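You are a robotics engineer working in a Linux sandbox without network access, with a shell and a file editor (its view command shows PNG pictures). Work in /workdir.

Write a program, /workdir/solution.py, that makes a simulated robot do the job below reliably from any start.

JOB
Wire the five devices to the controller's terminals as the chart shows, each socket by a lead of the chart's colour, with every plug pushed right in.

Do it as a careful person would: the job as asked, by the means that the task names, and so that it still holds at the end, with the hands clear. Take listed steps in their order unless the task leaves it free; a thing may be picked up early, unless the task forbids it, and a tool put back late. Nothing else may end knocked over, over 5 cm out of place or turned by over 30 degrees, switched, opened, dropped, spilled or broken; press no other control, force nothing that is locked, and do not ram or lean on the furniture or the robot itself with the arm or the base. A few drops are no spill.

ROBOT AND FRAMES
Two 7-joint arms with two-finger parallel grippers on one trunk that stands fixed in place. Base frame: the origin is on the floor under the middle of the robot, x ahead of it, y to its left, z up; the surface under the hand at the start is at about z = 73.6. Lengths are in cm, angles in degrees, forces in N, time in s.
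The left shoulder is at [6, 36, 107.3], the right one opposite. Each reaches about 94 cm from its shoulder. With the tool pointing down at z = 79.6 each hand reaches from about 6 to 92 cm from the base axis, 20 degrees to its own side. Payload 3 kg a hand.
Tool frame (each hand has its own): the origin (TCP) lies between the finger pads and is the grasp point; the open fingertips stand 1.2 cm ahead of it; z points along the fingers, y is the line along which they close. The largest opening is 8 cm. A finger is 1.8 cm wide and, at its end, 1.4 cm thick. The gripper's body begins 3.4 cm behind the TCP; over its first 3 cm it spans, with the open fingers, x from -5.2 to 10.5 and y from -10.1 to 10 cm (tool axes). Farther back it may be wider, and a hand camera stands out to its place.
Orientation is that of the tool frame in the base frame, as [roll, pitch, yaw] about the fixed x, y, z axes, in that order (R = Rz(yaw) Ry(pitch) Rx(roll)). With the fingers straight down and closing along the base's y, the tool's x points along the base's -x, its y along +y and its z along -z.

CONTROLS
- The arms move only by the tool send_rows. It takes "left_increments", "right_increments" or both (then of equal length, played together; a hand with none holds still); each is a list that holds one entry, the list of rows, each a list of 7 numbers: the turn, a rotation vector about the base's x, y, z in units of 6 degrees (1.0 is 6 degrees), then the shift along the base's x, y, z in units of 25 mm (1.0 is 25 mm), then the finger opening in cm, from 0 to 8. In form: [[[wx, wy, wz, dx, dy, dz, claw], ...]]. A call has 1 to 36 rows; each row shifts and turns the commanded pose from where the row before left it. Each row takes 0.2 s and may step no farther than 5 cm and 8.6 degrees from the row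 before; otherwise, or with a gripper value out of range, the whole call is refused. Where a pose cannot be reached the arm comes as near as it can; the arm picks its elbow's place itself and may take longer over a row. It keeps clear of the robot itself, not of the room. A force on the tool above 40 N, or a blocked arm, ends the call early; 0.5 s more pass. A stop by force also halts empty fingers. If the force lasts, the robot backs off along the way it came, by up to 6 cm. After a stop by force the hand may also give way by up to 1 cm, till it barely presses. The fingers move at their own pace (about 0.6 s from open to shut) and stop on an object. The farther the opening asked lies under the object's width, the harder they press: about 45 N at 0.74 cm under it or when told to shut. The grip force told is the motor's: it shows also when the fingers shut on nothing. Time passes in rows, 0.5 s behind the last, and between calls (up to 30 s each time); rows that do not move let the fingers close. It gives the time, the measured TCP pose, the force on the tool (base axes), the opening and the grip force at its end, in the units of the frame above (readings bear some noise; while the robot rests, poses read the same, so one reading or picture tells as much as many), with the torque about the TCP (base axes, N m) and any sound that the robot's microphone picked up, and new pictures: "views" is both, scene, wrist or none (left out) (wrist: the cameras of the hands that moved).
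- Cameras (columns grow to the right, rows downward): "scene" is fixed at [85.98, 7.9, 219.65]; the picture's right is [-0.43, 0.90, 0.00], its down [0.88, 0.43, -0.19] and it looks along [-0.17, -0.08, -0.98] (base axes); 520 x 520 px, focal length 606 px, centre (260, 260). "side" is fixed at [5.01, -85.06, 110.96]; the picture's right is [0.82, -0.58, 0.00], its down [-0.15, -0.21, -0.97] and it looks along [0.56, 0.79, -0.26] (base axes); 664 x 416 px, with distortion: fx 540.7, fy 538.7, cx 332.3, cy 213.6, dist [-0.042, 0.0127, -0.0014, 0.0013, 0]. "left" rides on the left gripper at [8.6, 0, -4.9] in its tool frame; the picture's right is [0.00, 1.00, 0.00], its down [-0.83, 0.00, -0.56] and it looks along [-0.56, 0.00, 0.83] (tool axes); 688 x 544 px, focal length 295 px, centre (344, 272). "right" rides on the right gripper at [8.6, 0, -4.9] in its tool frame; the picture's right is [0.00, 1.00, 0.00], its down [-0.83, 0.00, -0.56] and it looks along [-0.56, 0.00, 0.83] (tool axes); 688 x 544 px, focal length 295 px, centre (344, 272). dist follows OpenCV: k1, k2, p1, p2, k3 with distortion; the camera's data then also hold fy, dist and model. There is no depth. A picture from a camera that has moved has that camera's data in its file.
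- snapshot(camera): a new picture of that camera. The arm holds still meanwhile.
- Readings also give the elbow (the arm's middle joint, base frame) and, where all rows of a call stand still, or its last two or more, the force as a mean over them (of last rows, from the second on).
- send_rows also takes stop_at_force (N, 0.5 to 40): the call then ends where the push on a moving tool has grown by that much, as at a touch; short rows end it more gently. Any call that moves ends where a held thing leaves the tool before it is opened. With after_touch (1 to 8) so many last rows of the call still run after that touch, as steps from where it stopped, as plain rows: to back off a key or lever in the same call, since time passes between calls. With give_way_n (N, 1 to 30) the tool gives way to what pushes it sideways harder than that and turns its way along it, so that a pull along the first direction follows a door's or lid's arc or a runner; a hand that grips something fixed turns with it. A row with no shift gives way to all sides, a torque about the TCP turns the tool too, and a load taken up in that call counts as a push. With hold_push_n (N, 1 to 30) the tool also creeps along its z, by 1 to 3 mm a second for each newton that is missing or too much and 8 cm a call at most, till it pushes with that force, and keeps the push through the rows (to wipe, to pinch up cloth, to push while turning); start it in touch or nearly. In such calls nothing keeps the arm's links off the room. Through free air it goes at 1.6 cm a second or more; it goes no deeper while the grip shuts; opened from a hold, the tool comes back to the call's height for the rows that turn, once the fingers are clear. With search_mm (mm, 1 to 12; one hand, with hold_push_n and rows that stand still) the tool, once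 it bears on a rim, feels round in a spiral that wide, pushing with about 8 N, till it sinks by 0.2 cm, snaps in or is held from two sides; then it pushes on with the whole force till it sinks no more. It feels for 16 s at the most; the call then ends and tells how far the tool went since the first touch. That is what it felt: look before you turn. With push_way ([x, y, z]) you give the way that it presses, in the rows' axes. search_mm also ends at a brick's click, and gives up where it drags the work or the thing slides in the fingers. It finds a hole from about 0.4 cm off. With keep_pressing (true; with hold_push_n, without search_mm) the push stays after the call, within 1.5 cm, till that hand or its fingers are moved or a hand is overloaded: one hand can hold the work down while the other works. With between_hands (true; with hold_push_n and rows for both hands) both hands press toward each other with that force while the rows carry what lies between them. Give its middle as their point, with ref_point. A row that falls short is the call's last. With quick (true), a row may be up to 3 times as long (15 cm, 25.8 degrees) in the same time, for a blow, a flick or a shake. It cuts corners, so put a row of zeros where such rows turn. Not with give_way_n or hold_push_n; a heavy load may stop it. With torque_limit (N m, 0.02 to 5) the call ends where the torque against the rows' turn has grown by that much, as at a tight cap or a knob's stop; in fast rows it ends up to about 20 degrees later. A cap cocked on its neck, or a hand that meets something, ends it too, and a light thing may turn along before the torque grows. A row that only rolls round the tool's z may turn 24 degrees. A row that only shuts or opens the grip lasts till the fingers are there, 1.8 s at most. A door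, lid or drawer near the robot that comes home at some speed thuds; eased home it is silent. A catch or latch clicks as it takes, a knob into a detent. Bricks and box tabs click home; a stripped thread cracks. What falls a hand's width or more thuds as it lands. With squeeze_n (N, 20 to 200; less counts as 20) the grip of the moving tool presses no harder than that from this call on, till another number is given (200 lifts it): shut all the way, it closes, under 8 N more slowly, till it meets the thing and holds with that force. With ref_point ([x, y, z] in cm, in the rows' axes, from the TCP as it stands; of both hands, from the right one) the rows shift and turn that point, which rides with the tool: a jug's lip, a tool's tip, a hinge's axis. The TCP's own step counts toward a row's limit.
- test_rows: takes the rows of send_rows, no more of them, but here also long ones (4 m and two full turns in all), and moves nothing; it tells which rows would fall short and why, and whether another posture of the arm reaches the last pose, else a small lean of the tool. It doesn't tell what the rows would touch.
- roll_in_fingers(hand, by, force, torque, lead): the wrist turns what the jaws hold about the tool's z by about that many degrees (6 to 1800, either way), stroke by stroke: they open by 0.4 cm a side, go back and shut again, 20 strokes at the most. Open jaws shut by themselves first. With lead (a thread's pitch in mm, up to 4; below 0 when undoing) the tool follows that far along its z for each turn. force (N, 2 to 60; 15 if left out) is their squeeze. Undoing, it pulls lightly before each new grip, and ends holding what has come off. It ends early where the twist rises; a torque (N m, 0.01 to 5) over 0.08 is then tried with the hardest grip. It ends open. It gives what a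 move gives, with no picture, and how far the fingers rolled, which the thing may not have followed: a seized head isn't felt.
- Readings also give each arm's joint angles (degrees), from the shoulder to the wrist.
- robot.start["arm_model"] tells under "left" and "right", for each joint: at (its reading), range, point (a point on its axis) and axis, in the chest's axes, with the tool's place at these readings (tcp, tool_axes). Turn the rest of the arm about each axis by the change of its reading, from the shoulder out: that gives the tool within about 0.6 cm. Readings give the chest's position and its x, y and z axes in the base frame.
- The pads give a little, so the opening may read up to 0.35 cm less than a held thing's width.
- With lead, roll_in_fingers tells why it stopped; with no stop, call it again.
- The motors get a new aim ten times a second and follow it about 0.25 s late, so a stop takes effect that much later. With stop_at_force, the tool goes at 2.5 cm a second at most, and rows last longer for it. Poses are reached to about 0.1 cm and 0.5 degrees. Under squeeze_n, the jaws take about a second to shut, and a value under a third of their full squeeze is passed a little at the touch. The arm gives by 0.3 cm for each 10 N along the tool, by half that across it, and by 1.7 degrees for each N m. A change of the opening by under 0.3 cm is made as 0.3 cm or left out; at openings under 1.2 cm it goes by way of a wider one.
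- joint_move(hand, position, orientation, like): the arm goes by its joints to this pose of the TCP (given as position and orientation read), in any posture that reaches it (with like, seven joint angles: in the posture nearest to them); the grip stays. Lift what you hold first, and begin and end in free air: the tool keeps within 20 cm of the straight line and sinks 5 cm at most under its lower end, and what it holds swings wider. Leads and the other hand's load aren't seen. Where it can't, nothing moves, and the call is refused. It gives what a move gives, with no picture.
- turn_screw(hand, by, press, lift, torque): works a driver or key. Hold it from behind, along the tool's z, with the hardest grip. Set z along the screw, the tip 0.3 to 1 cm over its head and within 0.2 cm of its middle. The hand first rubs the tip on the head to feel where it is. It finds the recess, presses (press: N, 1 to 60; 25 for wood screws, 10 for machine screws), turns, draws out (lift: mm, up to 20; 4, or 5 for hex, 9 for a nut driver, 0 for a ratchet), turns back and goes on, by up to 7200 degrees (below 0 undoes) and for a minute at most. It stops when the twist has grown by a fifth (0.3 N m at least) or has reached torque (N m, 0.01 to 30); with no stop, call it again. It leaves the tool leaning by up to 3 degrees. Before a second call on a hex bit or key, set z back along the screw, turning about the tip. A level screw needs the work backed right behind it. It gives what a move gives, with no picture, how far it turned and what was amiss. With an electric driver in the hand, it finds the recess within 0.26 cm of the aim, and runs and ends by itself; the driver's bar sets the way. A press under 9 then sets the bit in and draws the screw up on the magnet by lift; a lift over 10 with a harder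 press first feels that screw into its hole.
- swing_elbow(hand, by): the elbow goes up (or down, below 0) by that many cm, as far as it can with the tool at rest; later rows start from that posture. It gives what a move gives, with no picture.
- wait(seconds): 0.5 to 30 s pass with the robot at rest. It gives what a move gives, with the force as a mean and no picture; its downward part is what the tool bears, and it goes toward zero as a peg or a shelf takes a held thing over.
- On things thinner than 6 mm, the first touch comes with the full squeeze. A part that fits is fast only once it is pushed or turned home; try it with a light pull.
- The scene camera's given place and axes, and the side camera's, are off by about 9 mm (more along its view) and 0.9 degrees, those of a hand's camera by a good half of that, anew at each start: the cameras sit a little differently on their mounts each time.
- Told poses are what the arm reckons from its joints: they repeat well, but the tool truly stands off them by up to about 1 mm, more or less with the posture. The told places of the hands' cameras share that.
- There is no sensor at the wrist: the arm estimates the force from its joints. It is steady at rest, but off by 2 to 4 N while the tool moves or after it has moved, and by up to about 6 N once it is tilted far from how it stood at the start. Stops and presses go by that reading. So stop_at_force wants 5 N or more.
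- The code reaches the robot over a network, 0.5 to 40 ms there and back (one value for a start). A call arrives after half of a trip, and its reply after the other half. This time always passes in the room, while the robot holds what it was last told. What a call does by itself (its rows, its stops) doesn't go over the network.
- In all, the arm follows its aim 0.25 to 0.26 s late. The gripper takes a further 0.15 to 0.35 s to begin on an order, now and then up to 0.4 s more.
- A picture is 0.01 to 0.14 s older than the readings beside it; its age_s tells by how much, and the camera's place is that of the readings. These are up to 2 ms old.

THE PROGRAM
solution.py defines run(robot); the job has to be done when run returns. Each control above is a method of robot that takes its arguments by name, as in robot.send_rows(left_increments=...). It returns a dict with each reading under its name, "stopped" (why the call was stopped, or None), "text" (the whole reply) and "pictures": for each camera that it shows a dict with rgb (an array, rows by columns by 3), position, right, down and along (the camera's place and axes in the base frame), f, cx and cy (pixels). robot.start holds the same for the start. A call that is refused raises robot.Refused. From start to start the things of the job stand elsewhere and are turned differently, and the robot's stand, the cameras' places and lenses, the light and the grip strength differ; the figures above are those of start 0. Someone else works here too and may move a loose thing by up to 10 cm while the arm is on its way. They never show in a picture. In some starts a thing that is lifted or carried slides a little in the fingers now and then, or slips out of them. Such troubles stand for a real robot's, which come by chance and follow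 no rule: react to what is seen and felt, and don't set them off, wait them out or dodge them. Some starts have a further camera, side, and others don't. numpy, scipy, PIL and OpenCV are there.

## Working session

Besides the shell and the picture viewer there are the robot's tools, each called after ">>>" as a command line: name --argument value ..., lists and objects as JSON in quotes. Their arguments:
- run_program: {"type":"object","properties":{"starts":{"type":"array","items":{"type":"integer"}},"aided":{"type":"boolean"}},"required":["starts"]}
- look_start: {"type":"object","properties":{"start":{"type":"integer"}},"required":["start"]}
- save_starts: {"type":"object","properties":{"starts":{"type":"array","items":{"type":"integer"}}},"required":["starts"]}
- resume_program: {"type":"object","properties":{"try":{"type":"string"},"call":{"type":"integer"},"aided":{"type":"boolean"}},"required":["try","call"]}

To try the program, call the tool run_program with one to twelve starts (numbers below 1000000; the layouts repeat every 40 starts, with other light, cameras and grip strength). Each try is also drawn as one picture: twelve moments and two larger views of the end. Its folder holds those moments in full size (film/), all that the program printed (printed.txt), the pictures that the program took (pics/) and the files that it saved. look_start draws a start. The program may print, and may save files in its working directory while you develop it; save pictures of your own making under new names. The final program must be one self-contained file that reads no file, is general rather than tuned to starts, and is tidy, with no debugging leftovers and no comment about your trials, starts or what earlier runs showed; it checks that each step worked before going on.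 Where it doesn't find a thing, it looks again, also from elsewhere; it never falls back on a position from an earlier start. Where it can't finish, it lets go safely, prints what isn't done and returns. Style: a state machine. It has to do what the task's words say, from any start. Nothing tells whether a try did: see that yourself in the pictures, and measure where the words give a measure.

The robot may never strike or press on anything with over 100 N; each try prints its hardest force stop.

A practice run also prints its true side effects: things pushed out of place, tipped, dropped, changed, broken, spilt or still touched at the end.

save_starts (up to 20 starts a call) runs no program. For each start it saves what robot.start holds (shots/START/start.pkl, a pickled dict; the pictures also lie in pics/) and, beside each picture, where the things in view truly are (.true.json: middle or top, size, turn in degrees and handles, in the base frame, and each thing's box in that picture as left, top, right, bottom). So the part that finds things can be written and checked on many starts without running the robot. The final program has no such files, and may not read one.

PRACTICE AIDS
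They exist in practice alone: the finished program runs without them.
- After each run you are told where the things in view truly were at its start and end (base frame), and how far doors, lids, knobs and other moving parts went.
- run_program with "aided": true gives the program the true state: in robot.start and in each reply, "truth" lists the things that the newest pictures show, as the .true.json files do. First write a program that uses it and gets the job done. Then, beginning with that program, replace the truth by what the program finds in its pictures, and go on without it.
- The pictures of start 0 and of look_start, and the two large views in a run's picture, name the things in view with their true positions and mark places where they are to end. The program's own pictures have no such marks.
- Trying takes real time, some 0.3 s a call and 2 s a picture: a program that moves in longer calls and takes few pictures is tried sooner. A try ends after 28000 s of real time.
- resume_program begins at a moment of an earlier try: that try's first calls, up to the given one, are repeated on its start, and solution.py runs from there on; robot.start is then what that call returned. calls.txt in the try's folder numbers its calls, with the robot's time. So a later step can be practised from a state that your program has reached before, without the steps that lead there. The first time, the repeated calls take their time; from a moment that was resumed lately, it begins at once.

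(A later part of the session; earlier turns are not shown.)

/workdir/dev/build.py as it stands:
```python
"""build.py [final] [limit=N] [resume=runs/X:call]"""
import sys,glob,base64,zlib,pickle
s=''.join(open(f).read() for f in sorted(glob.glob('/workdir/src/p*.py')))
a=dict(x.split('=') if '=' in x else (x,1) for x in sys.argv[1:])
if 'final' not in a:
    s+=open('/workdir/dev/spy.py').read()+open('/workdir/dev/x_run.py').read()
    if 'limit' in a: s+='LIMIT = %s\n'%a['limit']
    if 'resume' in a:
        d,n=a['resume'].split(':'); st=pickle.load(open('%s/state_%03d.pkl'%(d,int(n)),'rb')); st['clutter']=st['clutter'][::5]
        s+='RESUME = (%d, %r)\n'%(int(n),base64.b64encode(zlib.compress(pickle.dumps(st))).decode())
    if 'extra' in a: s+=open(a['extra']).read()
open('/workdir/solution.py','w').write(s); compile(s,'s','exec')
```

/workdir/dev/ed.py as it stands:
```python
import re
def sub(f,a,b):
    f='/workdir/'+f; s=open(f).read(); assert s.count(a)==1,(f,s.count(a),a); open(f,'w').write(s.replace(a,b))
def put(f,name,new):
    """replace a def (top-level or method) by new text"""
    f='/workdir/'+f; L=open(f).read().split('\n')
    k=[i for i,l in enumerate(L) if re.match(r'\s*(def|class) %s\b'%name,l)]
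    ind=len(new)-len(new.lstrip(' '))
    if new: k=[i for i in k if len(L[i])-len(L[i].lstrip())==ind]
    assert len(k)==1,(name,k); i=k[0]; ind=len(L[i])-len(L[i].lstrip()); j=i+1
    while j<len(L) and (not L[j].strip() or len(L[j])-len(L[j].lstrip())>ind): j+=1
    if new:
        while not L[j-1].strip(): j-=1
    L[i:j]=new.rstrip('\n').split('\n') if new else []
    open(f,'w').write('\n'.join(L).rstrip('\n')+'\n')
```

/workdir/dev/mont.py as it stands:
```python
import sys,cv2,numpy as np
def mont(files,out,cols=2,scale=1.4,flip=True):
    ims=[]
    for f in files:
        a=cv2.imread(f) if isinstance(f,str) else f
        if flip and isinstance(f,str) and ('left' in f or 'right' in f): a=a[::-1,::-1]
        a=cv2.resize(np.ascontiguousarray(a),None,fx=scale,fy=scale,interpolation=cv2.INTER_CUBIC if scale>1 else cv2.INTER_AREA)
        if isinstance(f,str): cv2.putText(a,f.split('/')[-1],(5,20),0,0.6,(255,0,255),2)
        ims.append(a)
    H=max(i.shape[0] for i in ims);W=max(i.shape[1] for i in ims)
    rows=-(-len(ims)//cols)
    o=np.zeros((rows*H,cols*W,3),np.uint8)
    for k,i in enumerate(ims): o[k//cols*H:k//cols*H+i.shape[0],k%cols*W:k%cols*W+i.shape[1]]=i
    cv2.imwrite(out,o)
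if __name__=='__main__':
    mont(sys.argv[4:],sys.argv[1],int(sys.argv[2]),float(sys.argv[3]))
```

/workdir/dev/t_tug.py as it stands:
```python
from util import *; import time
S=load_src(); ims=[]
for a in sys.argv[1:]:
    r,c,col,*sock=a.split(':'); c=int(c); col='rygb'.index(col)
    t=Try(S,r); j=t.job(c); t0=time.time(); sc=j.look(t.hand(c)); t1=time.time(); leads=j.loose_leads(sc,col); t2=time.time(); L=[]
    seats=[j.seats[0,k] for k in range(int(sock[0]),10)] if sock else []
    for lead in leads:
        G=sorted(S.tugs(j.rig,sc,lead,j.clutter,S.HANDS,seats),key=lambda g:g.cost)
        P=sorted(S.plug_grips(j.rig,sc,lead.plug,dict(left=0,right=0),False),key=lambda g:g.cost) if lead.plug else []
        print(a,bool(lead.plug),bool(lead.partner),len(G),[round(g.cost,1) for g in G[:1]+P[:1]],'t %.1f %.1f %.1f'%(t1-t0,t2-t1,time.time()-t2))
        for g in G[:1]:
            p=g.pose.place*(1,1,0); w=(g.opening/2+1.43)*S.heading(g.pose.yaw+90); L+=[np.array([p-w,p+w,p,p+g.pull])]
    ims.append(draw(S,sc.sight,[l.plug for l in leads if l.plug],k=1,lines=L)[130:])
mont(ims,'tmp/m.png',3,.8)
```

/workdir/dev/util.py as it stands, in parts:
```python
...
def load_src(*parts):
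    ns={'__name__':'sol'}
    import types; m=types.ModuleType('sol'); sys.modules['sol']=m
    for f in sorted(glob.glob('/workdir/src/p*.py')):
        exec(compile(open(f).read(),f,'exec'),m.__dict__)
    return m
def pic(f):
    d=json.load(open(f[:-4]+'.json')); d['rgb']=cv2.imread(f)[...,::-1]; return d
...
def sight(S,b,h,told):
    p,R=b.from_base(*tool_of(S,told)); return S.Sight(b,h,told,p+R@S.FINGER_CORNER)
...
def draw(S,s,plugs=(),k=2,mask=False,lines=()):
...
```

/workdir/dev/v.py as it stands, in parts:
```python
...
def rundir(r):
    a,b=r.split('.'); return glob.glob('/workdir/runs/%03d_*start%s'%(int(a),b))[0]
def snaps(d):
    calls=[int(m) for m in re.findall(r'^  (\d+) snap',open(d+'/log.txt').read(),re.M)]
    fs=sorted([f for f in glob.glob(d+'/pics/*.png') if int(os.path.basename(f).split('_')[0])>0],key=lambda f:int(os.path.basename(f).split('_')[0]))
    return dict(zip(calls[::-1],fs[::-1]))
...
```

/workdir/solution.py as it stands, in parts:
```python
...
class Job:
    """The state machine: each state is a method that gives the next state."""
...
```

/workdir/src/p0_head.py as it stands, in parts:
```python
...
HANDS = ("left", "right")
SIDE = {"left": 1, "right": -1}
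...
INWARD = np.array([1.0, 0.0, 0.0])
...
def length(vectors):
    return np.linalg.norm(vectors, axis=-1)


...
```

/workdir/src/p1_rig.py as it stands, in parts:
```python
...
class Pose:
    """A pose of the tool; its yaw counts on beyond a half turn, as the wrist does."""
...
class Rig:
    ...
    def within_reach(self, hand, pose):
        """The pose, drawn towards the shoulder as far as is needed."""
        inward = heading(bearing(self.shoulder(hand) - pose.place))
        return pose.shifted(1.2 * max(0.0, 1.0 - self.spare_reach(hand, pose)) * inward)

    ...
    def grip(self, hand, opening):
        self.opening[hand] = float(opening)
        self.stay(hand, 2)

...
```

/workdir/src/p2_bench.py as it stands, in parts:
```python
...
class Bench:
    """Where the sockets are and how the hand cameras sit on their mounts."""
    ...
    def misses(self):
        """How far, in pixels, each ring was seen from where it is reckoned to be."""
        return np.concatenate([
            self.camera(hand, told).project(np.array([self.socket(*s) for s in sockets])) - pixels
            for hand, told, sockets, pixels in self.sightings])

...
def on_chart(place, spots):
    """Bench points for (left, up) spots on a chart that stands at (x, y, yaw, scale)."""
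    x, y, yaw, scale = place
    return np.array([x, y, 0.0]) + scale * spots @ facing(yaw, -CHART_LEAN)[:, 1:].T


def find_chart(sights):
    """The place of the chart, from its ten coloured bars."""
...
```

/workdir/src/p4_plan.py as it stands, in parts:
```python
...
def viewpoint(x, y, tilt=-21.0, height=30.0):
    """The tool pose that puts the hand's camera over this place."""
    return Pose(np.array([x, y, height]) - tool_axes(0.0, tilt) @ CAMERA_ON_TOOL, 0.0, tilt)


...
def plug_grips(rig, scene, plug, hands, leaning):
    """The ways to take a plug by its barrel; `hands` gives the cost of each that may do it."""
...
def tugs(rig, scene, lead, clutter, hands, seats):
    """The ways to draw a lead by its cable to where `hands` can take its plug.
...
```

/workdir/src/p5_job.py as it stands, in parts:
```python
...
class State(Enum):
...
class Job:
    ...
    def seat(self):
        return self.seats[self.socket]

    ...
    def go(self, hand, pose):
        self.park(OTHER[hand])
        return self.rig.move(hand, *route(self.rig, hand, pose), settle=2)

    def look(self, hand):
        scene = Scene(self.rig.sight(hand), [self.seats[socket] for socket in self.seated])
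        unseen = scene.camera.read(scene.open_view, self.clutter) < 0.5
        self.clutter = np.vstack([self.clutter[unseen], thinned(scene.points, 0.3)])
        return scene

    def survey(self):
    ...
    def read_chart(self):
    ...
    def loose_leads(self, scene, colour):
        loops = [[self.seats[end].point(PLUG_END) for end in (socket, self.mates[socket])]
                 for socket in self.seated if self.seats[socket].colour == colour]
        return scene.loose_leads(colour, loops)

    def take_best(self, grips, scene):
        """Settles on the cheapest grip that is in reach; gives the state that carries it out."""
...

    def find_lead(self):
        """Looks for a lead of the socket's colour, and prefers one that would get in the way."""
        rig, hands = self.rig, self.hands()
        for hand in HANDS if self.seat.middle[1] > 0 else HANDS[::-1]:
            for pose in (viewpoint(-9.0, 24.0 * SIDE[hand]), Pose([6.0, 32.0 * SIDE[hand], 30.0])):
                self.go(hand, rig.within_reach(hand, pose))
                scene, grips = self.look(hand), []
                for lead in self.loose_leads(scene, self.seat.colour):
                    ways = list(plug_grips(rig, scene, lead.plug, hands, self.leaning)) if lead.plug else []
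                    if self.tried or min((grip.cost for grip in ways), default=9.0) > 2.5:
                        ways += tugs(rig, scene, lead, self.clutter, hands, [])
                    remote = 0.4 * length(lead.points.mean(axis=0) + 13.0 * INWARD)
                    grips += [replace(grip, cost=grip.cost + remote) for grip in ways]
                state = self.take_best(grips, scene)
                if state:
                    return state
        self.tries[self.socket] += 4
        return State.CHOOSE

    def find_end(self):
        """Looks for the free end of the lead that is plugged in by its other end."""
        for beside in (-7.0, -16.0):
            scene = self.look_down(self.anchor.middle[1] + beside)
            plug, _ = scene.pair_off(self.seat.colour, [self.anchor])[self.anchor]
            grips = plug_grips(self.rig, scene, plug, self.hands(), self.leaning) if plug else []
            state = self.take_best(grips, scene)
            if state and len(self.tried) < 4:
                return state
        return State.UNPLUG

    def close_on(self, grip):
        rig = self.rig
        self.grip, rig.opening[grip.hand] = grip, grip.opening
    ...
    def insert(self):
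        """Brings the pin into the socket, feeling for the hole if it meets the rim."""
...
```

```bash
cd /workdir && ls runs/012_start0 | head -30; ls runs/012_start0/film | head -20; cat start0/pics/000_scene.json | head -c 600; python3 dev/t_tug.py 12.8:208:r 12.8:451:g 12.8:24:r 12.3:382:g 12.0:61:y 12.0:24:r
```

```text
calls.txt
film
film.png
log.txt
pics
printed.txt
replies.pkl
solution.py
state_021.pkl
state_041.pkl
state_059.pkl
state_069.pkl
state_080.pkl
state_091.pkl
state_104.pkl
state_117.pkl
state_130.pkl
state_156.pkl
state_175.pkl
state_194.pkl
state_215.pkl
state_239.pkl
state_258.pkl
state_293.pkl
state_311.pkl
state_330.pkl
state_347.pkl
state_360.pkl
state_373.pkl
state_391.pkl
00_0s.png
01_32s.png
02_63s.png
03_102s.png
04_132s.png
05_171s.png
06_220s.png
07_285s.png
08_359s.png
09_502s.png
10_621s.png
11_730s.png
{"position": [85.98, 7.9, 219.65], "right": [-0.4333, 0.9013, 0.0], "down": [0.8847, 0.4253, -0.1907], "along": [-0.1719, -0.0826, -0.9816], "f": 606.4, "cx": 260.0, "cy": 260.0, "age_s": 0.071}12.8:451:g False False 204 [np.float64(3.8)] t 0.6 0.2 0.3
12.8:451:g False False 60 [np.float64(4.5)] t 0.6 0.2 0.4
12.8:24:r True True 372 [np.float64(7.8)] t 0.8 0.3 0.4
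12.8:24:r False False 60 [np.float64(4.0)] t 0.8 0.3 0.5
12.3:382:g True True 408 [np.float64(2.8), np.float64(0.5)] t 0.7 0.2 0.5
12.3:382:g False False 111 [np.float64(3.8)] t 0.7 0.2 0.8
12.0:61:y True True 324 [np.float64(2.9)] t 0.5 0.1 0.4
12.0:24:r True True 444 [np.float64(3.8), np.float64(0.5)] t 0.7 0.1 0.5
```

View /workdir/start0/pics/000_scene.png

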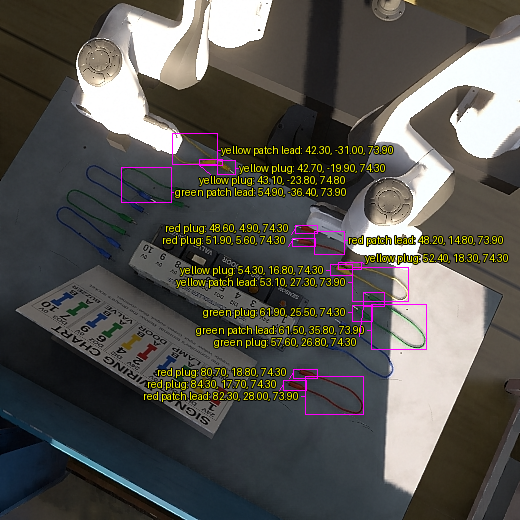

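```bash
cd /workdir && cat > tmp/e1.py <<'E'
import sys; sys.path.insert(0,'dev')
from ed import *
put('src/p5_job.py','find_lead','''    def find_lead(self):
        """Looks for a lead of the socket's colour, and prefers one that would get in the way.

        A lead whose plugs don't show is drawn into the open only if there is no other.
        """
        rig, unclear = self.rig, []
        for hand in HANDS if self.seat.middle[1] > 0 else HANDS[::-1]:
            for pose in (viewpoint(-9.0, 24.0 * SIDE[hand]), Pose([6.0, 32.0 * SIDE[hand], 30.0])):
                self.go(hand, rig.within_reach(hand, pose))
                scene = self.look(hand)
                leads = self.loose_leads(scene, self.seat.colour)
                unclear.append((scene, [lead for lead in leads if not lead.plug]))
                state = self.take_any(scene, [lead for lead in leads if lead.plug])
                if state:
                    return state
        for scene, leads in unclear:
            state = self.take_any(scene, leads)
            if state:
                return state
        self.tries[self.socket] += 4
        return State.CHOOSE

    def take_any(self, scene, leads):
        rig, hands, grips = self.rig, self.hands(), []
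        for lead in leads:
            ways = list(plug_grips(rig, scene, lead.plug, hands, self.leaning)) if lead.plug else []
            if self.tried or min((grip.cost for grip in ways), default=9.0) > 2.5:
                ways += tugs(rig, scene, lead, self.clutter, hands, [])
            remote = 0.4 * length(lead.points.mean(axis=0) + 13.0 * INWARD)
            grips += [replace(grip, cost=grip.cost + remote) for grip in ways]
        return self.take_best(grips, scene)
''')
E
python3 tmp/e1.py && python3 dev/build.py
```

```text
(no output)
```

>>> run_program --starts '[0,3,8,13]'

```text
start 0: the program ran to its end; ended at 1047 s after 678 calls; force stops 0; side effects: none; picture: runs/013_start0/film.png
truly, at the start (base frame, cm): red patch lead middle [48.2, 14.8, 73.9]; red plug middle [48.6, 4.9, 74.3], turned 120.0 degrees; red plug middle [51.9, 5.6, 74.3], turned 153.0 degrees; red patch lead middle [82.3, 28.0, 73.9]; red plug middle [80.7, 18.8, 74.3], turned -173.0 degrees; red plug middle [84.3, 17.7, 74.3], turned 157.0 degrees; yellow patch lead middle [53.1, 27.3, 73.9]; yellow plug middle [52.4, 18.3, 74.3], turned -165.0 degrees; yellow plug middle [54.3, 16.8, 74.3], turned 162.0 degrees; yellow patch lead middle [42.3, -31.0, 73.9]; yellow plug middle [42.7, -19.9, 74.3], turned 153.0 degrees; yellow plug middle [43.1, -23.8, 74.8], turned 112.0 degrees; green patch lead middle [61.5, 35.8, 73.9]; green plug middle [57.6, 26.8, 74.3], turned -8.0 degrees; green plug middle [61.9, 25.5, 74.3], turned 165.0 degrees; green patch lead middle [54.9, -36.4, 73.9]
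truly, at the end (base frame, cm): red patch lead middle [61.0, 7.0, 77.1]; red plug middle [70.1, 9.2, 84.0], turned -90.0 degrees; red plug middle [63.5, 9.5, 77.0], turned 168.0 degrees; red patch lead middle [58.5, 2.0, 80.4]; red plug middle [69.9, 5.4, 84.0], turned -75.0 degrees; red plug middle [62.7, -5.6, 77.0], turned 125.0 degrees; yellow patch lead middle [58.0, -3.3, 81.1]; yellow plug middle [69.5, -2.2, 84.0], turned -84.0 degrees; yellow plug middle [62.5, -9.4, 77.0], turned 81.0 degrees; yellow patch lead middle [61.3, 0.3, 77.0]; yellow plug middle [63.2, 5.7, 77.0], turned -93.0 degrees; yellow plug middle [69.7, 1.6, 84.0], turned 82.0 degrees; green patch lead middle [59.4, -5.1, 77.3]; green plug middle [69.3, -6.0, 84.0], turned -97.0 degrees; green plug middle [63.1, 1.9, 77.0], turned 88.0 degrees; green patch lead middle [57.5, -14.4, 80.3]
Not plugged in: []
tries {'D1': 5, 'D2': 2, 'D4': 2, 'D5': 3, 'D9': 2} sounds {'snap'} clock 1047.5

start 3: the program ran to its end; ended at 932 s after 651 calls; force stops 0; side effects: none; picture: runs/013_start3/film.png
truly, at the start (base frame, cm): red patch lead middle [45.6, 23.8, 74.4]; red plug middle [46.5, 14.7, 74.5], turned 8.0 degrees; red plug middle [51.5, 14.9, 74.5], turned 36.0 degrees; red patch lead middle [76.4, 42.5, 74.2]; red plug middle [72.0, 33.1, 74.5], turned -6.0 degrees; red plug middle [79.7, 32.4, 74.5], turned 175.0 degrees; yellow patch lead middle [51.1, 32.2, 74.2]; yellow plug middle [54.1, 21.9, 74.5], turned 44.0 degrees; yellow plug middle [57.3, 25.2, 74.5], turned 18.0 degrees; yellow patch lead middle [48.4, -28.0, 74.2]; yellow plug middle [43.1, -20.6, 74.5], turned 3.0 degrees; yellow plug middle [45.6, -18.0, 74.5], turned 40.0 degrees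; green patch lead middle [44.0, 37.4, 74.2]; green plug middle [39.6, 28.8, 74.5], turned -172.0 degrees; green plug middle [47.5, 26.8, 74.5], turned -178.0 degrees; green patch lead middle [52.4, -20.7, 74.2]
truly, at the end (base frame, cm): red patch lead middle [56.3, 21.1, 77.9]; red plug middle [64.4, 25.6, 84.3], turned -10.0 degrees; red plug middle [58.0, 24.9, 77.3], turned 102.0 degrees; red patch lead middle [54.2, 16.9, 80.4]; red plug middle [64.9, 21.8, 84.3], turned -83.0 degrees; red plug middle [59.4, 9.9, 77.3], turned 138.0 degrees; yellow patch lead middle [56.3, 15.8, 77.4]; yellow plug middle [65.2, 18.0, 84.3], turned -86.0 degrees; yellow plug middle [58.2, 21.2, 77.3], turned 106.0 degrees; yellow patch lead middle [54.3, 10.9, 81.9]; yellow plug middle [59.7, 6.1, 77.3], turned 94.0 degrees; yellow plug middle [65.6, 14.2, 84.3], turned 95.0 degrees; green patch lead middle [55.9, 10.2, 77.6]; green plug middle [66.0, 10.5, 84.3], turned -87.0 degrees; green plug middle [58.7, 17.4, 77.3], turned 100.0 degrees; green patch lead middle [55.6, -0.6, 82.1]
Not plugged in: []
tries {'D1': 2, 'D5': 2, 'D6': 2, 'D9': 4} sounds {'snap'} clock 931.7

start 8: the program ran to its end; ended at 37 s after 29 calls; force stops 0; side effects: none; picture: runs/013_start8/film.png
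truly, at the start (base frame, cm): red patch lead middle [47.9, 2.9, 73.6]; red plug middle [47.4, -6.4, 73.9], turned 168.0 degrees; red plug middle [49.4, -7.0, 73.9], turned 8.0 degrees; red patch lead middle [69.4, 14.1, 73.6]; red plug middle [62.4, 7.1, 73.9], turned 70.0 degrees; red plug middle [65.2, 5.2, 73.9], turned -17.0 degrees; yellow patch lead middle [38.6, 12.5, 73.6]; yellow plug middle [35.2, 2.9, 73.9], turned 161.0 degrees; yellow plug middle [40.3, 2.7, 73.9], turned 170.0 degrees; yellow patch lead middle [41.6, -36.5, 73.6]; yellow plug middle [44.2, -27.1, 73.9], turned 143.0 degrees; yellow plug middle [47.3, -28.5, 73.9], turned 139.0 degrees; green patch lead middle [61.7, 16.9, 73.6]; green plug middle [52.2, 17.1, 73.9], turned 103.0 degrees; green plug middle [52.1, 13.7, 73.9], turned -19.0 degrees; green patch lead middle [28.2, -38.5, 73.6]
truly, at the end (base frame, cm): red patch lead middle [47.9, 2.9, 73.6]; red plug middle [47.4, -6.4, 73.9], turned 168.0 degrees; red plug middle [49.4, -7.0, 73.9], turned 8.0 degrees; red patch lead middle [69.4, 14.1, 73.6]; red plug middle [65.2, 5.2, 73.9], turned -17.0 degrees; yellow patch lead middle [38.6, 12.5, 73.6]; yellow plug middle [40.3, 2.7, 73.9], turned 170.0 degrees; yellow patch lead middle [41.6, -36.5, 73.6]; yellow plug middle [44.2, -27.1, 73.9], turned 143.0 degrees; yellow plug middle [47.3, -28.5, 73.9], turned 139.0 degrees; green patch lead middle [61.7, 16.9, 73.6]; green plug middle [52.2, 17.1, 73.9], turned 103.0 degrees; green plug middle [52.1, 13.7, 73.9], turned -19.0 degrees; green patch lead middle [28.2, -38.5, 73.6]; green plug middle [36.0, -30.1, 73.9], turned -58.0 degrees; green plug middle [36.1, -36.7, 73.9], turned -54.0 degrees
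Not plugged in: []
tries {} sounds set() clock 37.0

start 13: the program ran to its end; ended at 2112 s after 1333 calls; force stops 0; side effects: none; picture: runs/013_start13/film.png
truly, at the start (base frame, cm): red patch lead middle [60.5, 27.2, 74.8]; red plug middle [57.0, 18.0, 75.2], turned 146.0 degrees; red plug middle [60.3, 17.4, 75.2], turned -7.0 degrees; red patch lead middle [73.3, 49.2, 74.8]; red plug middle [77.4, 40.7, 75.2], turned -138.0 degrees; red plug middle [80.9, 42.3, 75.2], turned -179.0 degrees; yellow patch lead middle [64.7, 35.8, 74.9]; yellow plug middle [60.0, 27.1, 75.2], turned -108.0 degrees; yellow plug middle [63.2, 26.1, 75.2], turned -20.0 degrees; yellow patch lead middle [56.6, -22.7, 74.8]; yellow plug middle [53.1, -12.6, 75.2], turned -178.0 degrees; yellow plug middle [62.1, -13.9, 75.2], turned -17.0 degrees; green patch lead middle [63.9, 48.2, 74.8]; green plug middle [57.1, 41.5, 75.2], turned 150.0 degrees; green plug middle [60.4, 38.6, 75.2], turned 152.0 degrees; green patch lead middle [72.9, -18.8, 74.8]
truly, at the end (base frame, cm): red patch lead middle [66.3, 19.3, 77.9]; red plug middle [74.8, 23.8, 84.3], turned 108.0 degrees; red plug middle [68.7, 23.2, 77.7], turned -95.0 degrees; red patch lead middle [64.9, 15.8, 80.7]; red plug middle [75.3, 20.3, 84.3], turned -85.0 degrees; red plug middle [70.1, 9.1, 77.7], turned 132.0 degrees; yellow patch lead middle [67.4, 13.9, 78.4]; yellow plug middle [75.5, 16.8, 84.3], turned -84.0 degrees; yellow plug middle [69.1, 19.7, 77.7], turned 97.0 degrees; yellow patch lead middle [65.1, 10.9, 81.3]; yellow plug middle [70.4, 5.6, 77.7], turned -74.0 degrees; yellow plug middle [75.8, 13.2, 84.3], turned 89.0 degrees; green patch lead middle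 [67.8, 8.8, 77.9]; green plug middle [76.3, 9.7, 84.3], turned -54.0 degrees; green plug middle [69.3, 16.2, 77.7], turned 96.0 degrees; green patch lead middle [65.6, 1.5, 80.7]
Not plugged in: [(0, 8), (1, 6)]
tries {'D0': 3, 'D1': 3, 'D2': 8, 'D5': 8, 'D7': 2, 'D8': 12, 'T6': 3, 'D9': 2} sounds {'thud', 'snap', 'pop'} clock 2112.4
```

```bash
cd /workdir && python3 dev/s.py -b 13 && cat runs/013_start8/log.txt | cut -c1-200
```

```text
# 013_start0
  T0/1 FIN 47 GRAl0 50 CAR ALI 56 INS * srch PRE REL
  D1/1 CLE 65 FIN 67 TUGl16 70
  D1/2 CLE 78 FIN 80 82 85 GRAr11 88
  D1/3 CLE 91 FIN 93 95 98 TUGr13 101
  D1/4 CLE 104 FIN 106 108 111 TUGr13 114
  D2/1 CLE 171 FIN 173 GRAl17 176 CAR ALI 183 INS srch PRE 192 ALI 194 SET
  D2/2 CLE 200 FIN 202 204 207 GRAl3 211 CAR ALI 217 INS srch PRE 226 ALI 228 INS PRE 234 REG PRE * REL
  D4/1 CLE 317 FIN 319 321 TUGl21 324
  D5/1 CLE 388 TUGr3 391
  D5/2 CLE 399 FIN 401 403 406 408 TUGl18 411
  D9/1 CLE 617 FIN 619 621 TUGr20 624
  T9/1 INS 674 677 FIN
# 013_start13
  D0/1 CLE 24 FIN 26 TUGl12 29
  D0/2 CLE 37 FIN 39 TUGl11 42
  D0/3 CLE 50 FIN 52 GRAl14 55 CAR THUD59 ALI 62 INS srch PRE * REL
  D1/1 CLE 93 FIN 95 TUGl13 98
  D1/2 CLE 106 FIN 108 GRAl13 111 CAR ALI 118 INS srch ALI 124 INS srch ALI 130 INS ALI SET
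  D2/1 CLE 192 FIN 194 GRAl18 197 CAR ALI 204 INS srch PRE 210 ALI 212 INS srch PRE 218 ALI 220 INS PRE 226 ALI SET
  D2/2 CLE 233 FIN 235 237 240 GRAl3 244 CAR ALI 250 INS ALI 256 SET
  D2/3 CLE 262 FIN 264 266 269 GRAl3 273 CAR ALI 279 INS srch PRE 285 ALI 287 INS srch PRE 297 ALI 299 INS srch PRE 308 ALI SET
  D2/4 CLE 315 FIN 317 319 322 TUGr6 325
  D2/5 CLE FIN 334 336 339 GRAl5 343 CAR ALI 349 INS PRE 360 REG
  D2/6 CLE FIN 367 GRAl5 370 CAR ALI 376 INS ALI 382 SET
  D2/7 CLE FIN 388 390 393 TUGr6 396
  D3/1 CLE 457 FIN 459 GRAl14 462 CAR ALI 469 INS PRE 487 REG PRE 498 REG PRE 510 REG PRE ALI 523 INS PRE * REL
  D4/1 CLE 557 FIN 559 561 GRAl18 564 CAR ALI 571 INS srch PRE 580 ALI 582 INS PRE 590 REG PRE * REL
  D5/1 CLE 622 TUGr3 625
  D5/2 CLE 633 FIN 635 TUGr14 638
  D5/3 CLE 646 FIN 648 TUGr15 651
  D5/4 CLE 659 FIN 661 TUGr15 664
  D5/5 CLE FIN 672 TUGr15 675
  D5/6 CLE FIN 683 GRAl13 688 FAR690
  D5/7 CLE FIN 695 TUGr14 698
  T5/1 FIN 777 GRAl2 781 CAR ALI 787 INS PRE 801 REG PRE 811 REG PRE 821 REG PRE ALI 832 INS PRE * REL
  D7/1 CLE 845 FIN 847 GRAr17 850 CAR SLIP854
  D8/1 CLE 909 FIN 911 GRAr17 914 CAR ALI 920 INS PRE 930 REG
  D8/2 CLE 937 FIN 939 GRAr6 942 CAR SLIP946
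  D8/3 CLE 950 FIN 952 GRAr7 955
  D8/4 CLE 957 FIN 959 TUGr9 962
  T6/1 FIN 998 1000 UNP POP1005 CAR ALI 1008 SET
  D8/6 CLE FIN 1014 1016 1019 1021 TUGr13 1025
  T6/2 FIN 1064 1066 UNP POP1071 CAR ALI 1074 SET
  D8/8 CLE FIN 1080 1082 1085 1087 TUGr13 1091
  D8/9 CLE FIN 1099 GRAr10 1102 CAR ALI 1108 INS PRE 1114 ALI 1116 INS srch PRE 1125 REG PRE * REL
  T6/3 FIN 1136 1138 UNP POP1143 CAR ALI 1146 INS srch PRE 1152 ALI 1154 SET
  D8/10 CLE FIN 1160 1162 1165 1167 TUGr13 1171
  D8/11 CLE FIN 1179 GRAr13 1182 CAR ALI 1188 INS srch PRE 1194 ALI 1196 INS srch PRE 1206 ALI 1208 INS PRE 1215 ALI SET
  D8/12 CLE FIN 1222 GRAr12 1225 CAR ALI 1231 INS PRE 1237 ALI 1239 INS srch PRE 1245 ALI 1247 INS PRE 1254 ALI SET
  D9/1 CLE 1261 TUGr3 1264
  T9/1 INS 1329 FAR1331 1332 FIN
# 013_start3
  D1/1 CLE 66 FIN 68 TUGl15 71
  D1/2 CLE 79 FIN 81 GRAl12 84 CAR ALI 91 INS srch PRE 102 REG PRE 118 REG PRE 126 REG PRE ALI 139 INS srch PRE * REL
  D5/1 CLE 324 TUGr6 327
  D5/2 CLE 335 FIN 337 GRAr16 340 CAR ALI 346 INS * srch PRE REL
  T3/1 FIN 355 GRAl0 359 CAR ALI 365 INS * srch PRE REL
  D6/1 CLE 375 FIN 377 GRAr17 380 CAR SLIP384
  T8/1 FIN 469 GRAr0 472 CAR ALI 478 INS srch PRE 488 REG PRE 496 REG PRE * REL
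  D9/1 CLE 562 FIN 564 566 TUGr23 569 BLOCK570 BLOCK571
  D9/2 CLE 575 FIN 577 579 TUGr24 582
  D9/3 CLE 584 FIN 586 588 TUGr24 591
  T9/1 INS 647 650 FIN
# 013_start8
== SURVEY - try 0
  1 2.0/1 l[40.08 16.93 32.09] y0 t10.1 F[ 1 -1  1] w7.99 r[ 39.94 -16.99  31.97] y-0 t10.2 F[1 1 0] w7.99  
  2 4.3/2 l[40.02 16.96 19.99] y-15 t15.0 F[ 1 -2  0] w7.99 r[ 39.92 -16.98  20.02] y15 t14.8 F[1 1 0] w7.99  
  3 snap left
  4 snap right
  5 9.1/10 l[-6.98 14.5  13.95] y10 t19.9 F[1 1 1] w7.99 r[ -6.89 -14.53  13.98] y-10 t19.9 F[0 1 0] w7.99  
  6 snap left
  7 snap right
  8 12.5/14 l[-12.06  23.96  14.07] y-40 t15.2 F[ 0  0 -1] w7.99 r[-12.06 -23.98  14.  ] y40 t15.5 F[ 1  2 -1] w7.99  
  9 snap left
  10 snap right
  11 14.8/17 l[-8.96 22.09 13.04] y-90 t-0.2 F[ 0 -1  0] w2.02 r[ -9.01 -22.02  12.98] y90 t-0.3 F[1 1 0] w1.99  
  12 snap left
  13 snap right
  14 18.4/21 l[-3.01 19.95 22.04] y-0 t-20.9 F[ 0 -2  0] w2.02 r[ -2.97 -20.05  22.04] y-0 t-20.9 F[ 1  1 -2] w1.99  
  15 snap left
  16 snap right
  17 snap left
  18 snap right
== READ_CHART - try 0
  19 23.2/31 l[ 6.07 14.01 40.02] y-0 t20.1 F[2 0 0] w7.99 r[  5.95 -14.    39.96] y-0 t20.1 F[ 1  1 -1] w7.99  
  20 snap left
  21 snap right
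  22 26.9/37 l[ 1.93 15.   43.89] y0 t15.9 F[1 0 1] w7.99 r[  1.96 -15.    43.98] y0 t16.1 F[1 2 0] w7.99  
  23 snap left
  24 snap right
  25 30.4/42 l[ 6.02 16.97 37.07] y-0 t24.0 F[ 2 -2  1] w7.99 r[  6.02 -17.02  37.02] y-0 t23.7 F[1 2 0] w7.99  
  26 snap left
  27 snap right
== FINISH - try 0
  28 34.8/48 l[-10.05  48.09  25.98] y-0 t-0.0 F[3 0 0] w7.99  
  29 37.0/49 r[-10.01 -47.95  25.92] y-0 t0.1 F[ 1  2 -1] w7.99  
```

View /workdir/runs/013_start0/film.png

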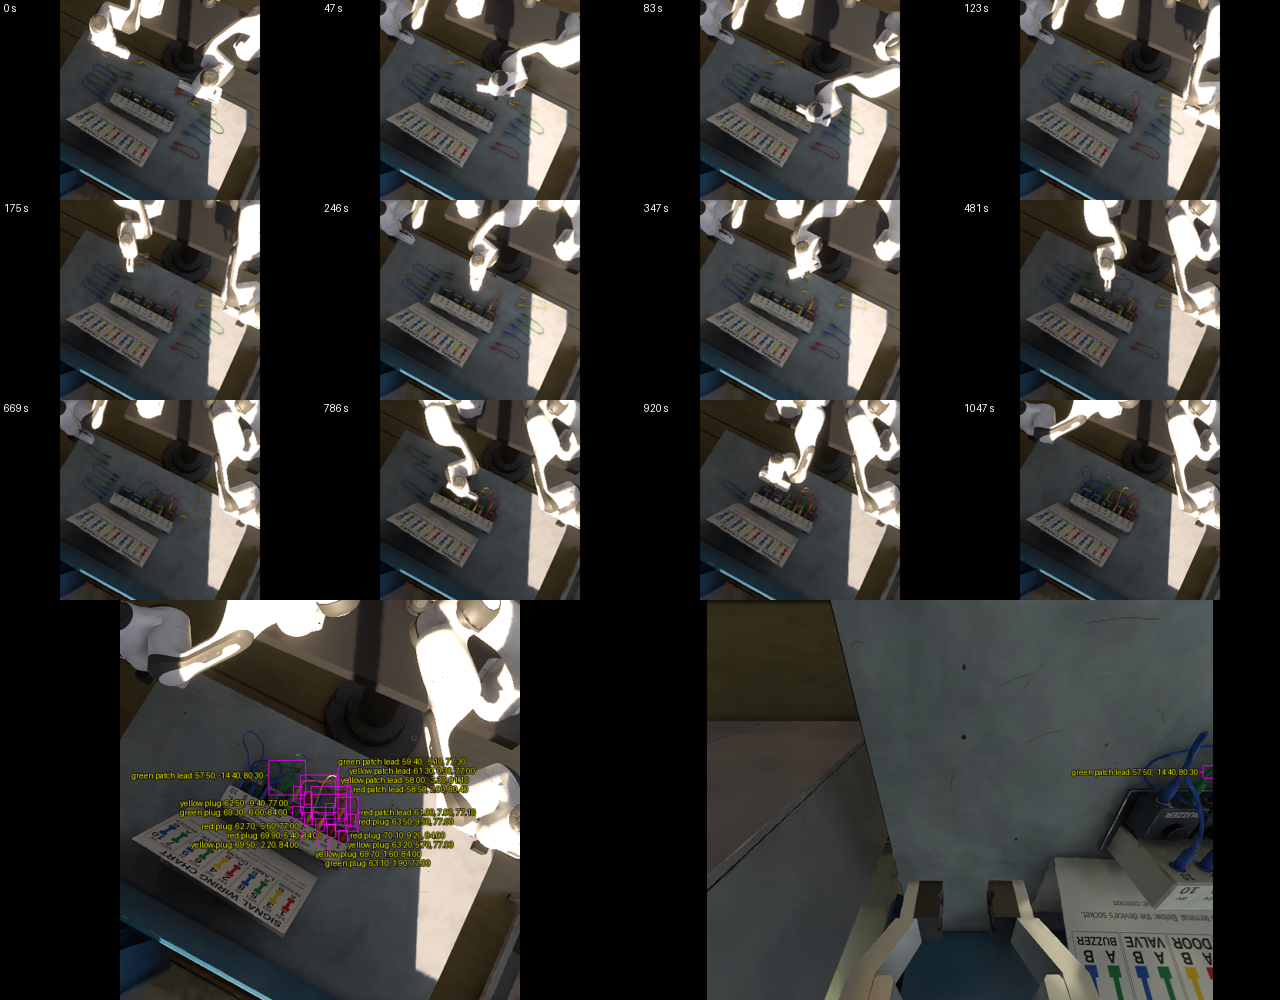

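```bash
cd /workdir && for s in 0 3 13; do grep -E '^  [0-9]+ [0-9.]+/' runs/013_start$s/log.txt | tail -1 | cut -c1-40; done; python3 dev/v.py 13.0 2 1 674 677 13.8:20 21
```

```text
  678 1047.5/1477 r[ -9.98 -47.88  25.96
  651 931.7/1374 r[-10.03 -47.91  26.03]
  1333 2112.4/3551 r[-10.03 -48.08  25.9
```

View /workdir/tmp/m.png

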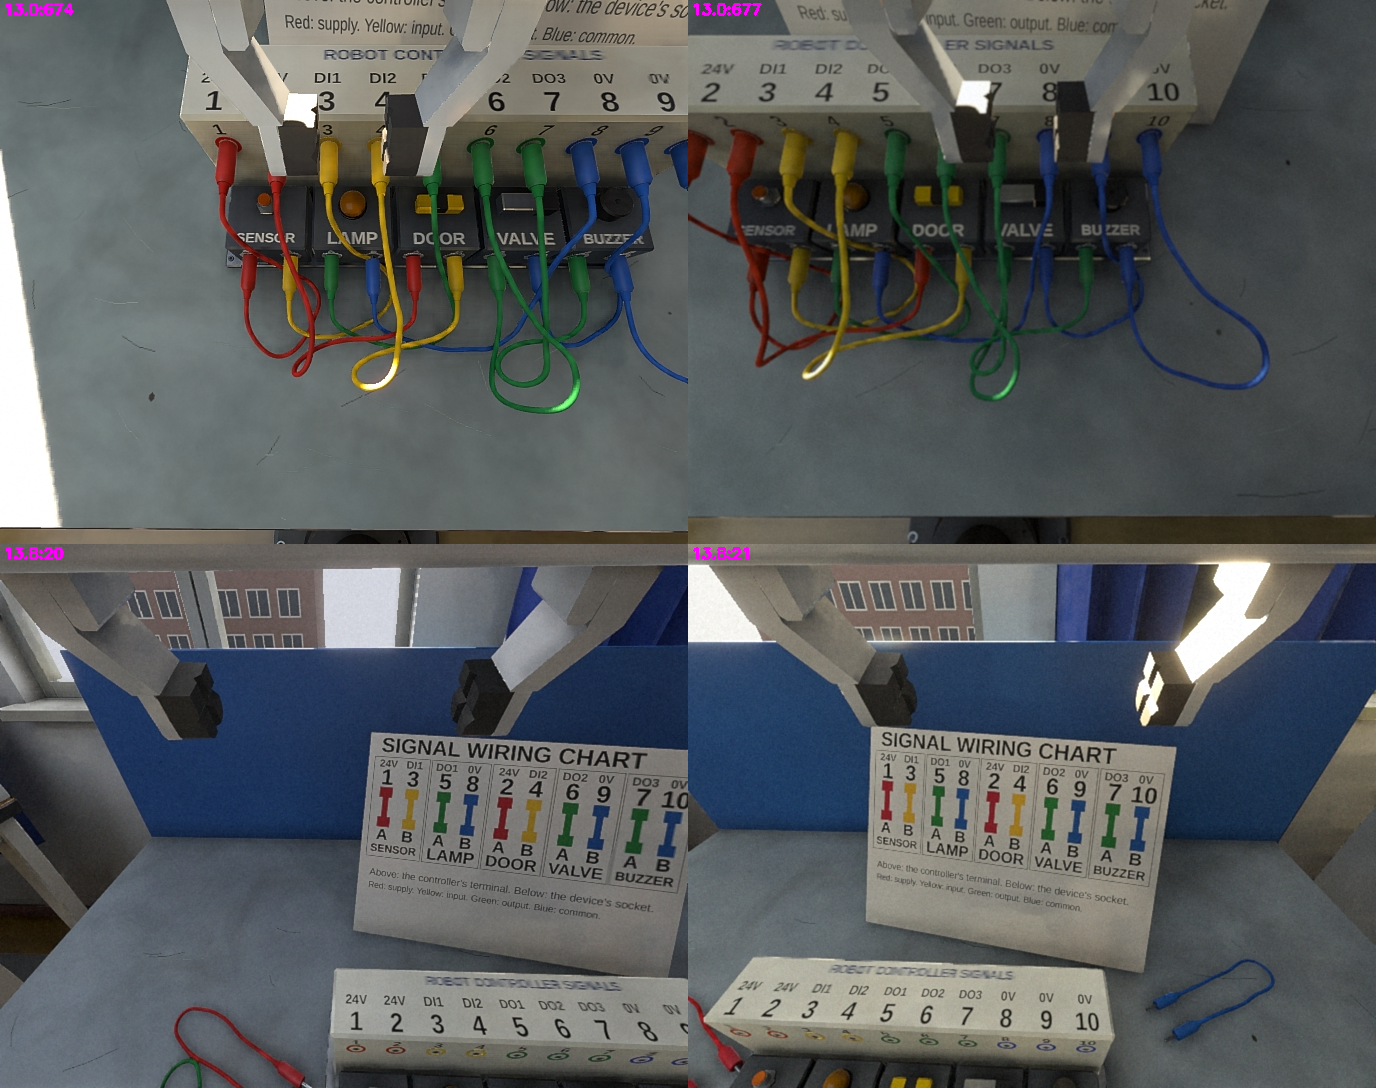

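```bash
cd /workdir && cat dev/t_chart.py; cat > dev/replay.py <<'E'
"""replays a try's recorded replies into the current code (as long as the calls agree)"""
from util import *
class Replay:
    class Refused(Exception): pass
    def __init__(s,r):
        s.d=rundir(r); s.snaps=snaps(s.d); s.rep={}; s.n=0
        with open(s.d+'/replies.pkl','rb') as f:
            while True:
                try: n,name,k,rep=pickle.load(f); s.rep[n]=(name,k,rep)
                except EOFError: break
        s.start=pickle.load(open('/workdir/shots/0/start.pkl','rb'))
    def __getattr__(s,name):
        def call(**k):
            s.n+=1; nm,kk,rep=s.rep[s.n]; assert nm==name,(s.n,nm,name)
            if name=='snapshot': return {**rep,'pictures':{k['camera']:pic(s.snaps[s.n])}}
            return rep
        return call
E
cat > tmp/t1.py <<'E'
import sys; sys.path.insert(0,'dev')
from replay import *
S=load_src(); np.set_printoptions(precision=2,suppress=True,linewidth=200)
j=S.Job(Replay('13.8')); print(j.survey(), j.bench.values)
ims=[]
for k in range(3):
    j.rig.robot.n+=1; j.rig.reply=j.rig.robot.rep[j.rig.robot.n][2]
    sights=[j.rig.sight(h) for h in S.HANDS]; place=S.find_chart(sights); print(place,S.read_chart(sights,place,j.bench))
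    if k==0:
      for s in sights: ims.append(draw(S,s,k=1,mask=True,lines=[S.on_chart(place,np.array([[c,18.7],[c,24.1]])) for c in S.CHART_COLUMNS]))
print(pickle.load(open('runs/012_start8/state_021.pkl','rb'))['values'])
mont(ims,'tmp/m.png',2,1)
E
python3 tmp/t1.py
```

```text
from util import *
import pickle
from scipy.optimize import minimize
S=load_src()
data=pickle.load(open('tmp/d007.pkl','rb'))
d,v,fs=[x for x in data if x[0].endswith('start0')][0]
b=S.Bench(); b.values=v
cs=[b.camera(h,S.Camera.of(pic(fs[h][k]))) for k in (0,1) for h in S.HANDS ]
T=(np.array([[99.5,5,102.2],[94.9,-40.1,102.1],[78.5,-38,74.9]])-b.origin)@b.axes; print(T)
def grid(p,A,B):
    x,y,yaw,lean=p
    return np.array([x,y,0])+A[...,None]*S.heading(yaw+90)+B[...,None]*(np.sin(np.radians(lean))*S.heading(yaw)+np.cos(np.radians(lean))*S.UP)
A,B=np.meshgrid(np.arange(22,-22,-.1),np.arange(32,15,-.1))
def cost(q,s):
    g=grid([q[0],-7.4,q[1],q[2]],A,B)
    a=[cv2.GaussianBlur(c.read(c.rgb,g).min(-1).astype('f'),(0,0),s).ravel() for c in cs[:2]]
    return -np.corrcoef(a)[0,1]
q=[16.5,-3,32]
for s in (8,3,1): r=minimize(cost,q,args=(s,),method='Nelder-Mead'); q=r.x; print(q,r.fun)
A,B=np.meshgrid(np.arange(25,-25,-.05),np.arange(36,0,-.05))
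mont([np.ascontiguousarray(c.read(c.rgb,grid([q[0],-7.4,q[1],q[2]],A,B))[...,::-1]) for c in cs],'tmp/a.png',2,.8)
State.READ_CHART [ 56.8  -13.53  73.13  -6.42   1.01  -0.33   0.64  -0.86  -0.31   0.39  -0.54   1.55   0.63  -1.    -0.23   1.18  -1.82]
[20.77 -5.81 -9.04  0.97] None
[20.89 -5.58 -9.1   0.96] None
[20.73 -5.74 -8.97  0.97] None
[ 55.71 -16.12  73.34  -8.83   0.96  -0.26   0.52  -0.11  -0.51   0.21   0.55  -0.17   0.22  -0.53   0.56   0.14   0.09]
```

View /workdir/tmp/m.png

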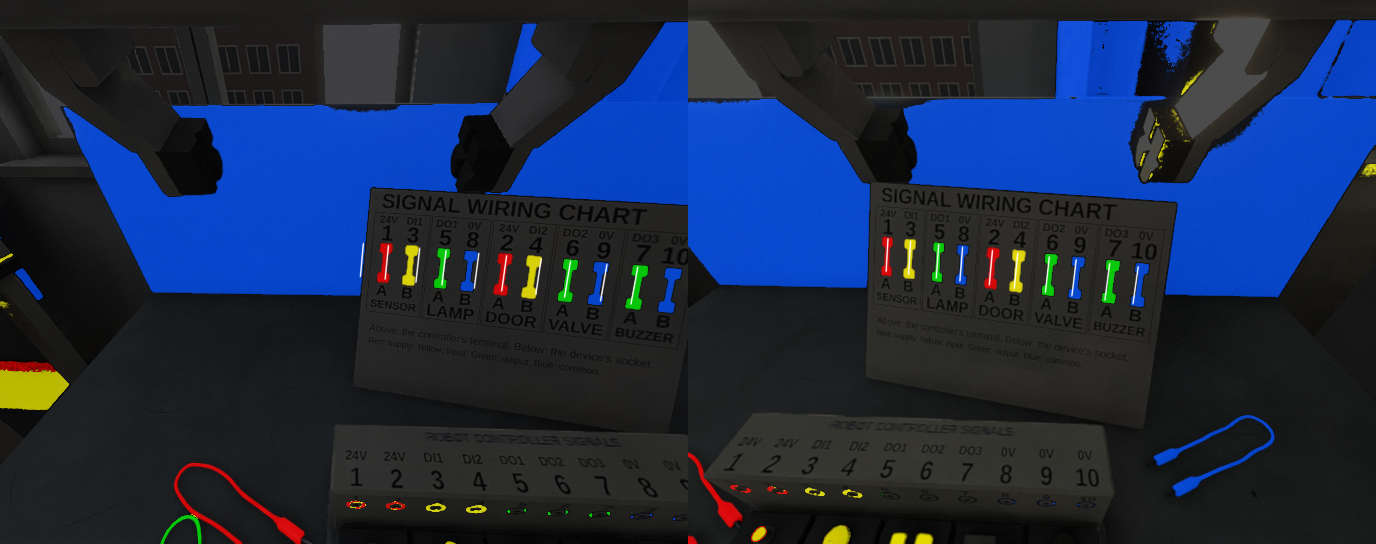

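```bash
cd /workdir && cat > tmp/t2.py <<'E'
import sys; sys.path.insert(0,'dev')
from replay import *
S=load_src(); np.set_printoptions(precision=2,suppress=True,linewidth=200)
_ss=S.search_sockets
def ss(c):
    r=_ss(c); print('search',np.array(r)); return r
S.search_sockets=ss
_a=S.Bench.adjust
def a(s):
    _a(s); m=S.length(s.misses()); print(s.values,[ (h[0],len(k)) for h,_,k,_ in s.sightings],np.percentile(m,[50,90,100]))
S.Bench.adjust=a
for r in sys.argv[1:]:
    j=S.Job(Replay(r)); print(r,j.survey())
E
python3 tmp/t2.py 13.8 12.8; python3 dev/v.py 13.8 2 0.8 3 4 6 7
```

```text
search [  0.67  55.41 -16.02  72.52  -7.  ]
search [  0.75  57.49 -15.94  71.97  -7.  ]
[ 57.96 -15.18  71.24  -8.73   1.03  -0.36   0.23  -0.03  -0.29   0.06   0.36   0.4    0.07  -0.     0.21   0.11  -0.08] [('l', 9), ('r', 20)] [0.1  0.19 0.3 ]
[ 57.98 -15.17  71.16  -8.77   1.03  -0.37   0.28  -0.05  -0.27   0.13   0.49   0.41   0.04   0.02   0.23   0.09  -0.06] [('l', 15), ('r', 20)] [0.09 0.18 0.2 ]
[ 57.98 -15.17  71.16  -8.76   1.03  -0.37   0.28  -0.05  -0.28   0.13   0.49   0.41   0.04   0.02   0.23   0.09  -0.06] [('l', 15), ('r', 20)] [0.1  0.18 0.2 ]
[ 57.09 -13.63  71.17  -5.77   1.02  -0.37  -0.77   0.17  -0.13   0.67  -0.98   1.49  -0.71   0.23  -0.29   1.1   -2.1 ] [('l', 15), ('r', 20), ('l', 7), ('r', 11), ('l', 10), ('r', 10)] [ 1.    3.88 11.59]
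[ 57.18 -13.45  72.06  -5.85   1.02  -0.15   0.03  -0.23  -0.1    0.55  -0.99   1.72   0.02  -0.29  -0.34   0.97  -2.07] [('l', 15), ('r', 20), ('l', 8), ('r', 11), ('l', 13), ('r', 11), ('l', 3)] [ 1.1   3.84 11.36]
[ 56.61 -13.57  73.47  -6.89   1.    -0.45   0.87  -1.06  -0.29   0.33  -0.32   1.58   0.63  -1.15  -0.43   1.13  -1.57] [('l', 15), ('r', 20), ('l', 8), ('r', 11), ('l', 11), ('r', 5), ('l', 3)] [0.81 2.41 6.01]
[ 56.8  -13.53  73.13  -6.42   1.01  -0.33   0.64  -0.86  -0.31   0.39  -0.54   1.55   0.63  -1.    -0.23   1.18  -1.82] [('l', 15), ('r', 20), ('l', 8), ('r', 11), ('l', 11), ('r', 5), ('l', 3)] [0.92 2.33 4.57]
13.8 State.READ_CHART
search [  0.66  57.09 -13.95  71.78  -7.  ]
search [  0.76  56.87 -15.61  72.33 -10.5 ]
[ 55.95 -15.95  73.01  -8.79   0.96   0.11   0.21   0.06  -0.38   0.15   0.21  -0.01  -0.08  -0.22   0.2    0.04  -0.07] [('l', 5), ('r', 20)] [0.09 0.25 0.3 ]
[ 55.93 -15.92  72.88  -8.75   0.96   0.11   0.35   0.03  -0.3    0.25   0.47   0.01  -0.17  -0.19   0.23   0.07  -0.08] [('l', 17), ('r', 20)] [0.08 0.14 0.23]
[ 55.94 -15.92  72.88  -8.75   0.96   0.11   0.34   0.04  -0.31   0.25   0.47   0.01  -0.17  -0.19   0.23   0.07  -0.08] [('l', 17), ('r', 20)] [0.07 0.14 0.23]
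[ 55.71 -16.09  73.36  -8.84   0.96  -0.21   0.54  -0.12  -0.51   0.18   0.55  -0.11   0.24  -0.55   0.58   0.09   0.08] [('l', 17), ('r', 20), ('l', 10), ('r', 10), ('l', 16), ('r', 16), ('l', 7), ('r', 7), ('l', 13), ('r', 12)] [0.17 0.33 0.5 ]
[ 55.71 -16.09  73.36  -8.84   0.95  -0.22   0.53  -0.11  -0.51   0.18   0.55  -0.12   0.24  -0.55   0.58   0.1    0.08] [('l', 17), ('r', 20), ('l', 10), ('r', 10), ('l', 16), ('r', 16), ('l', 7), ('r', 7), ('l', 13), ('r', 12)] [0.16 0.32 0.51]
[ 55.71 -16.09  73.36  -8.84   0.95  -0.22   0.53  -0.11  -0.51   0.18   0.55  -0.12   0.24  -0.55   0.58   0.1    0.08] [('l', 17), ('r', 20), ('l', 10), ('r', 10), ('l', 16), ('r', 16), ('l', 7), ('r', 7), ('l', 13), ('r', 12)] [0.17 0.32 0.52]
[ 55.71 -16.12  73.34  -8.83   0.96  -0.26   0.52  -0.11  -0.51   0.21   0.55  -0.17   0.22  -0.53   0.56   0.14   0.09] [('l', 17), ('r', 20), ('l', 10), ('r', 10), ('l', 16), ('r', 16), ('l', 7), ('r', 7), ('l', 13), ('r', 12)] [0.19 0.34 0.62]
12.8 State.READ_CHART
```

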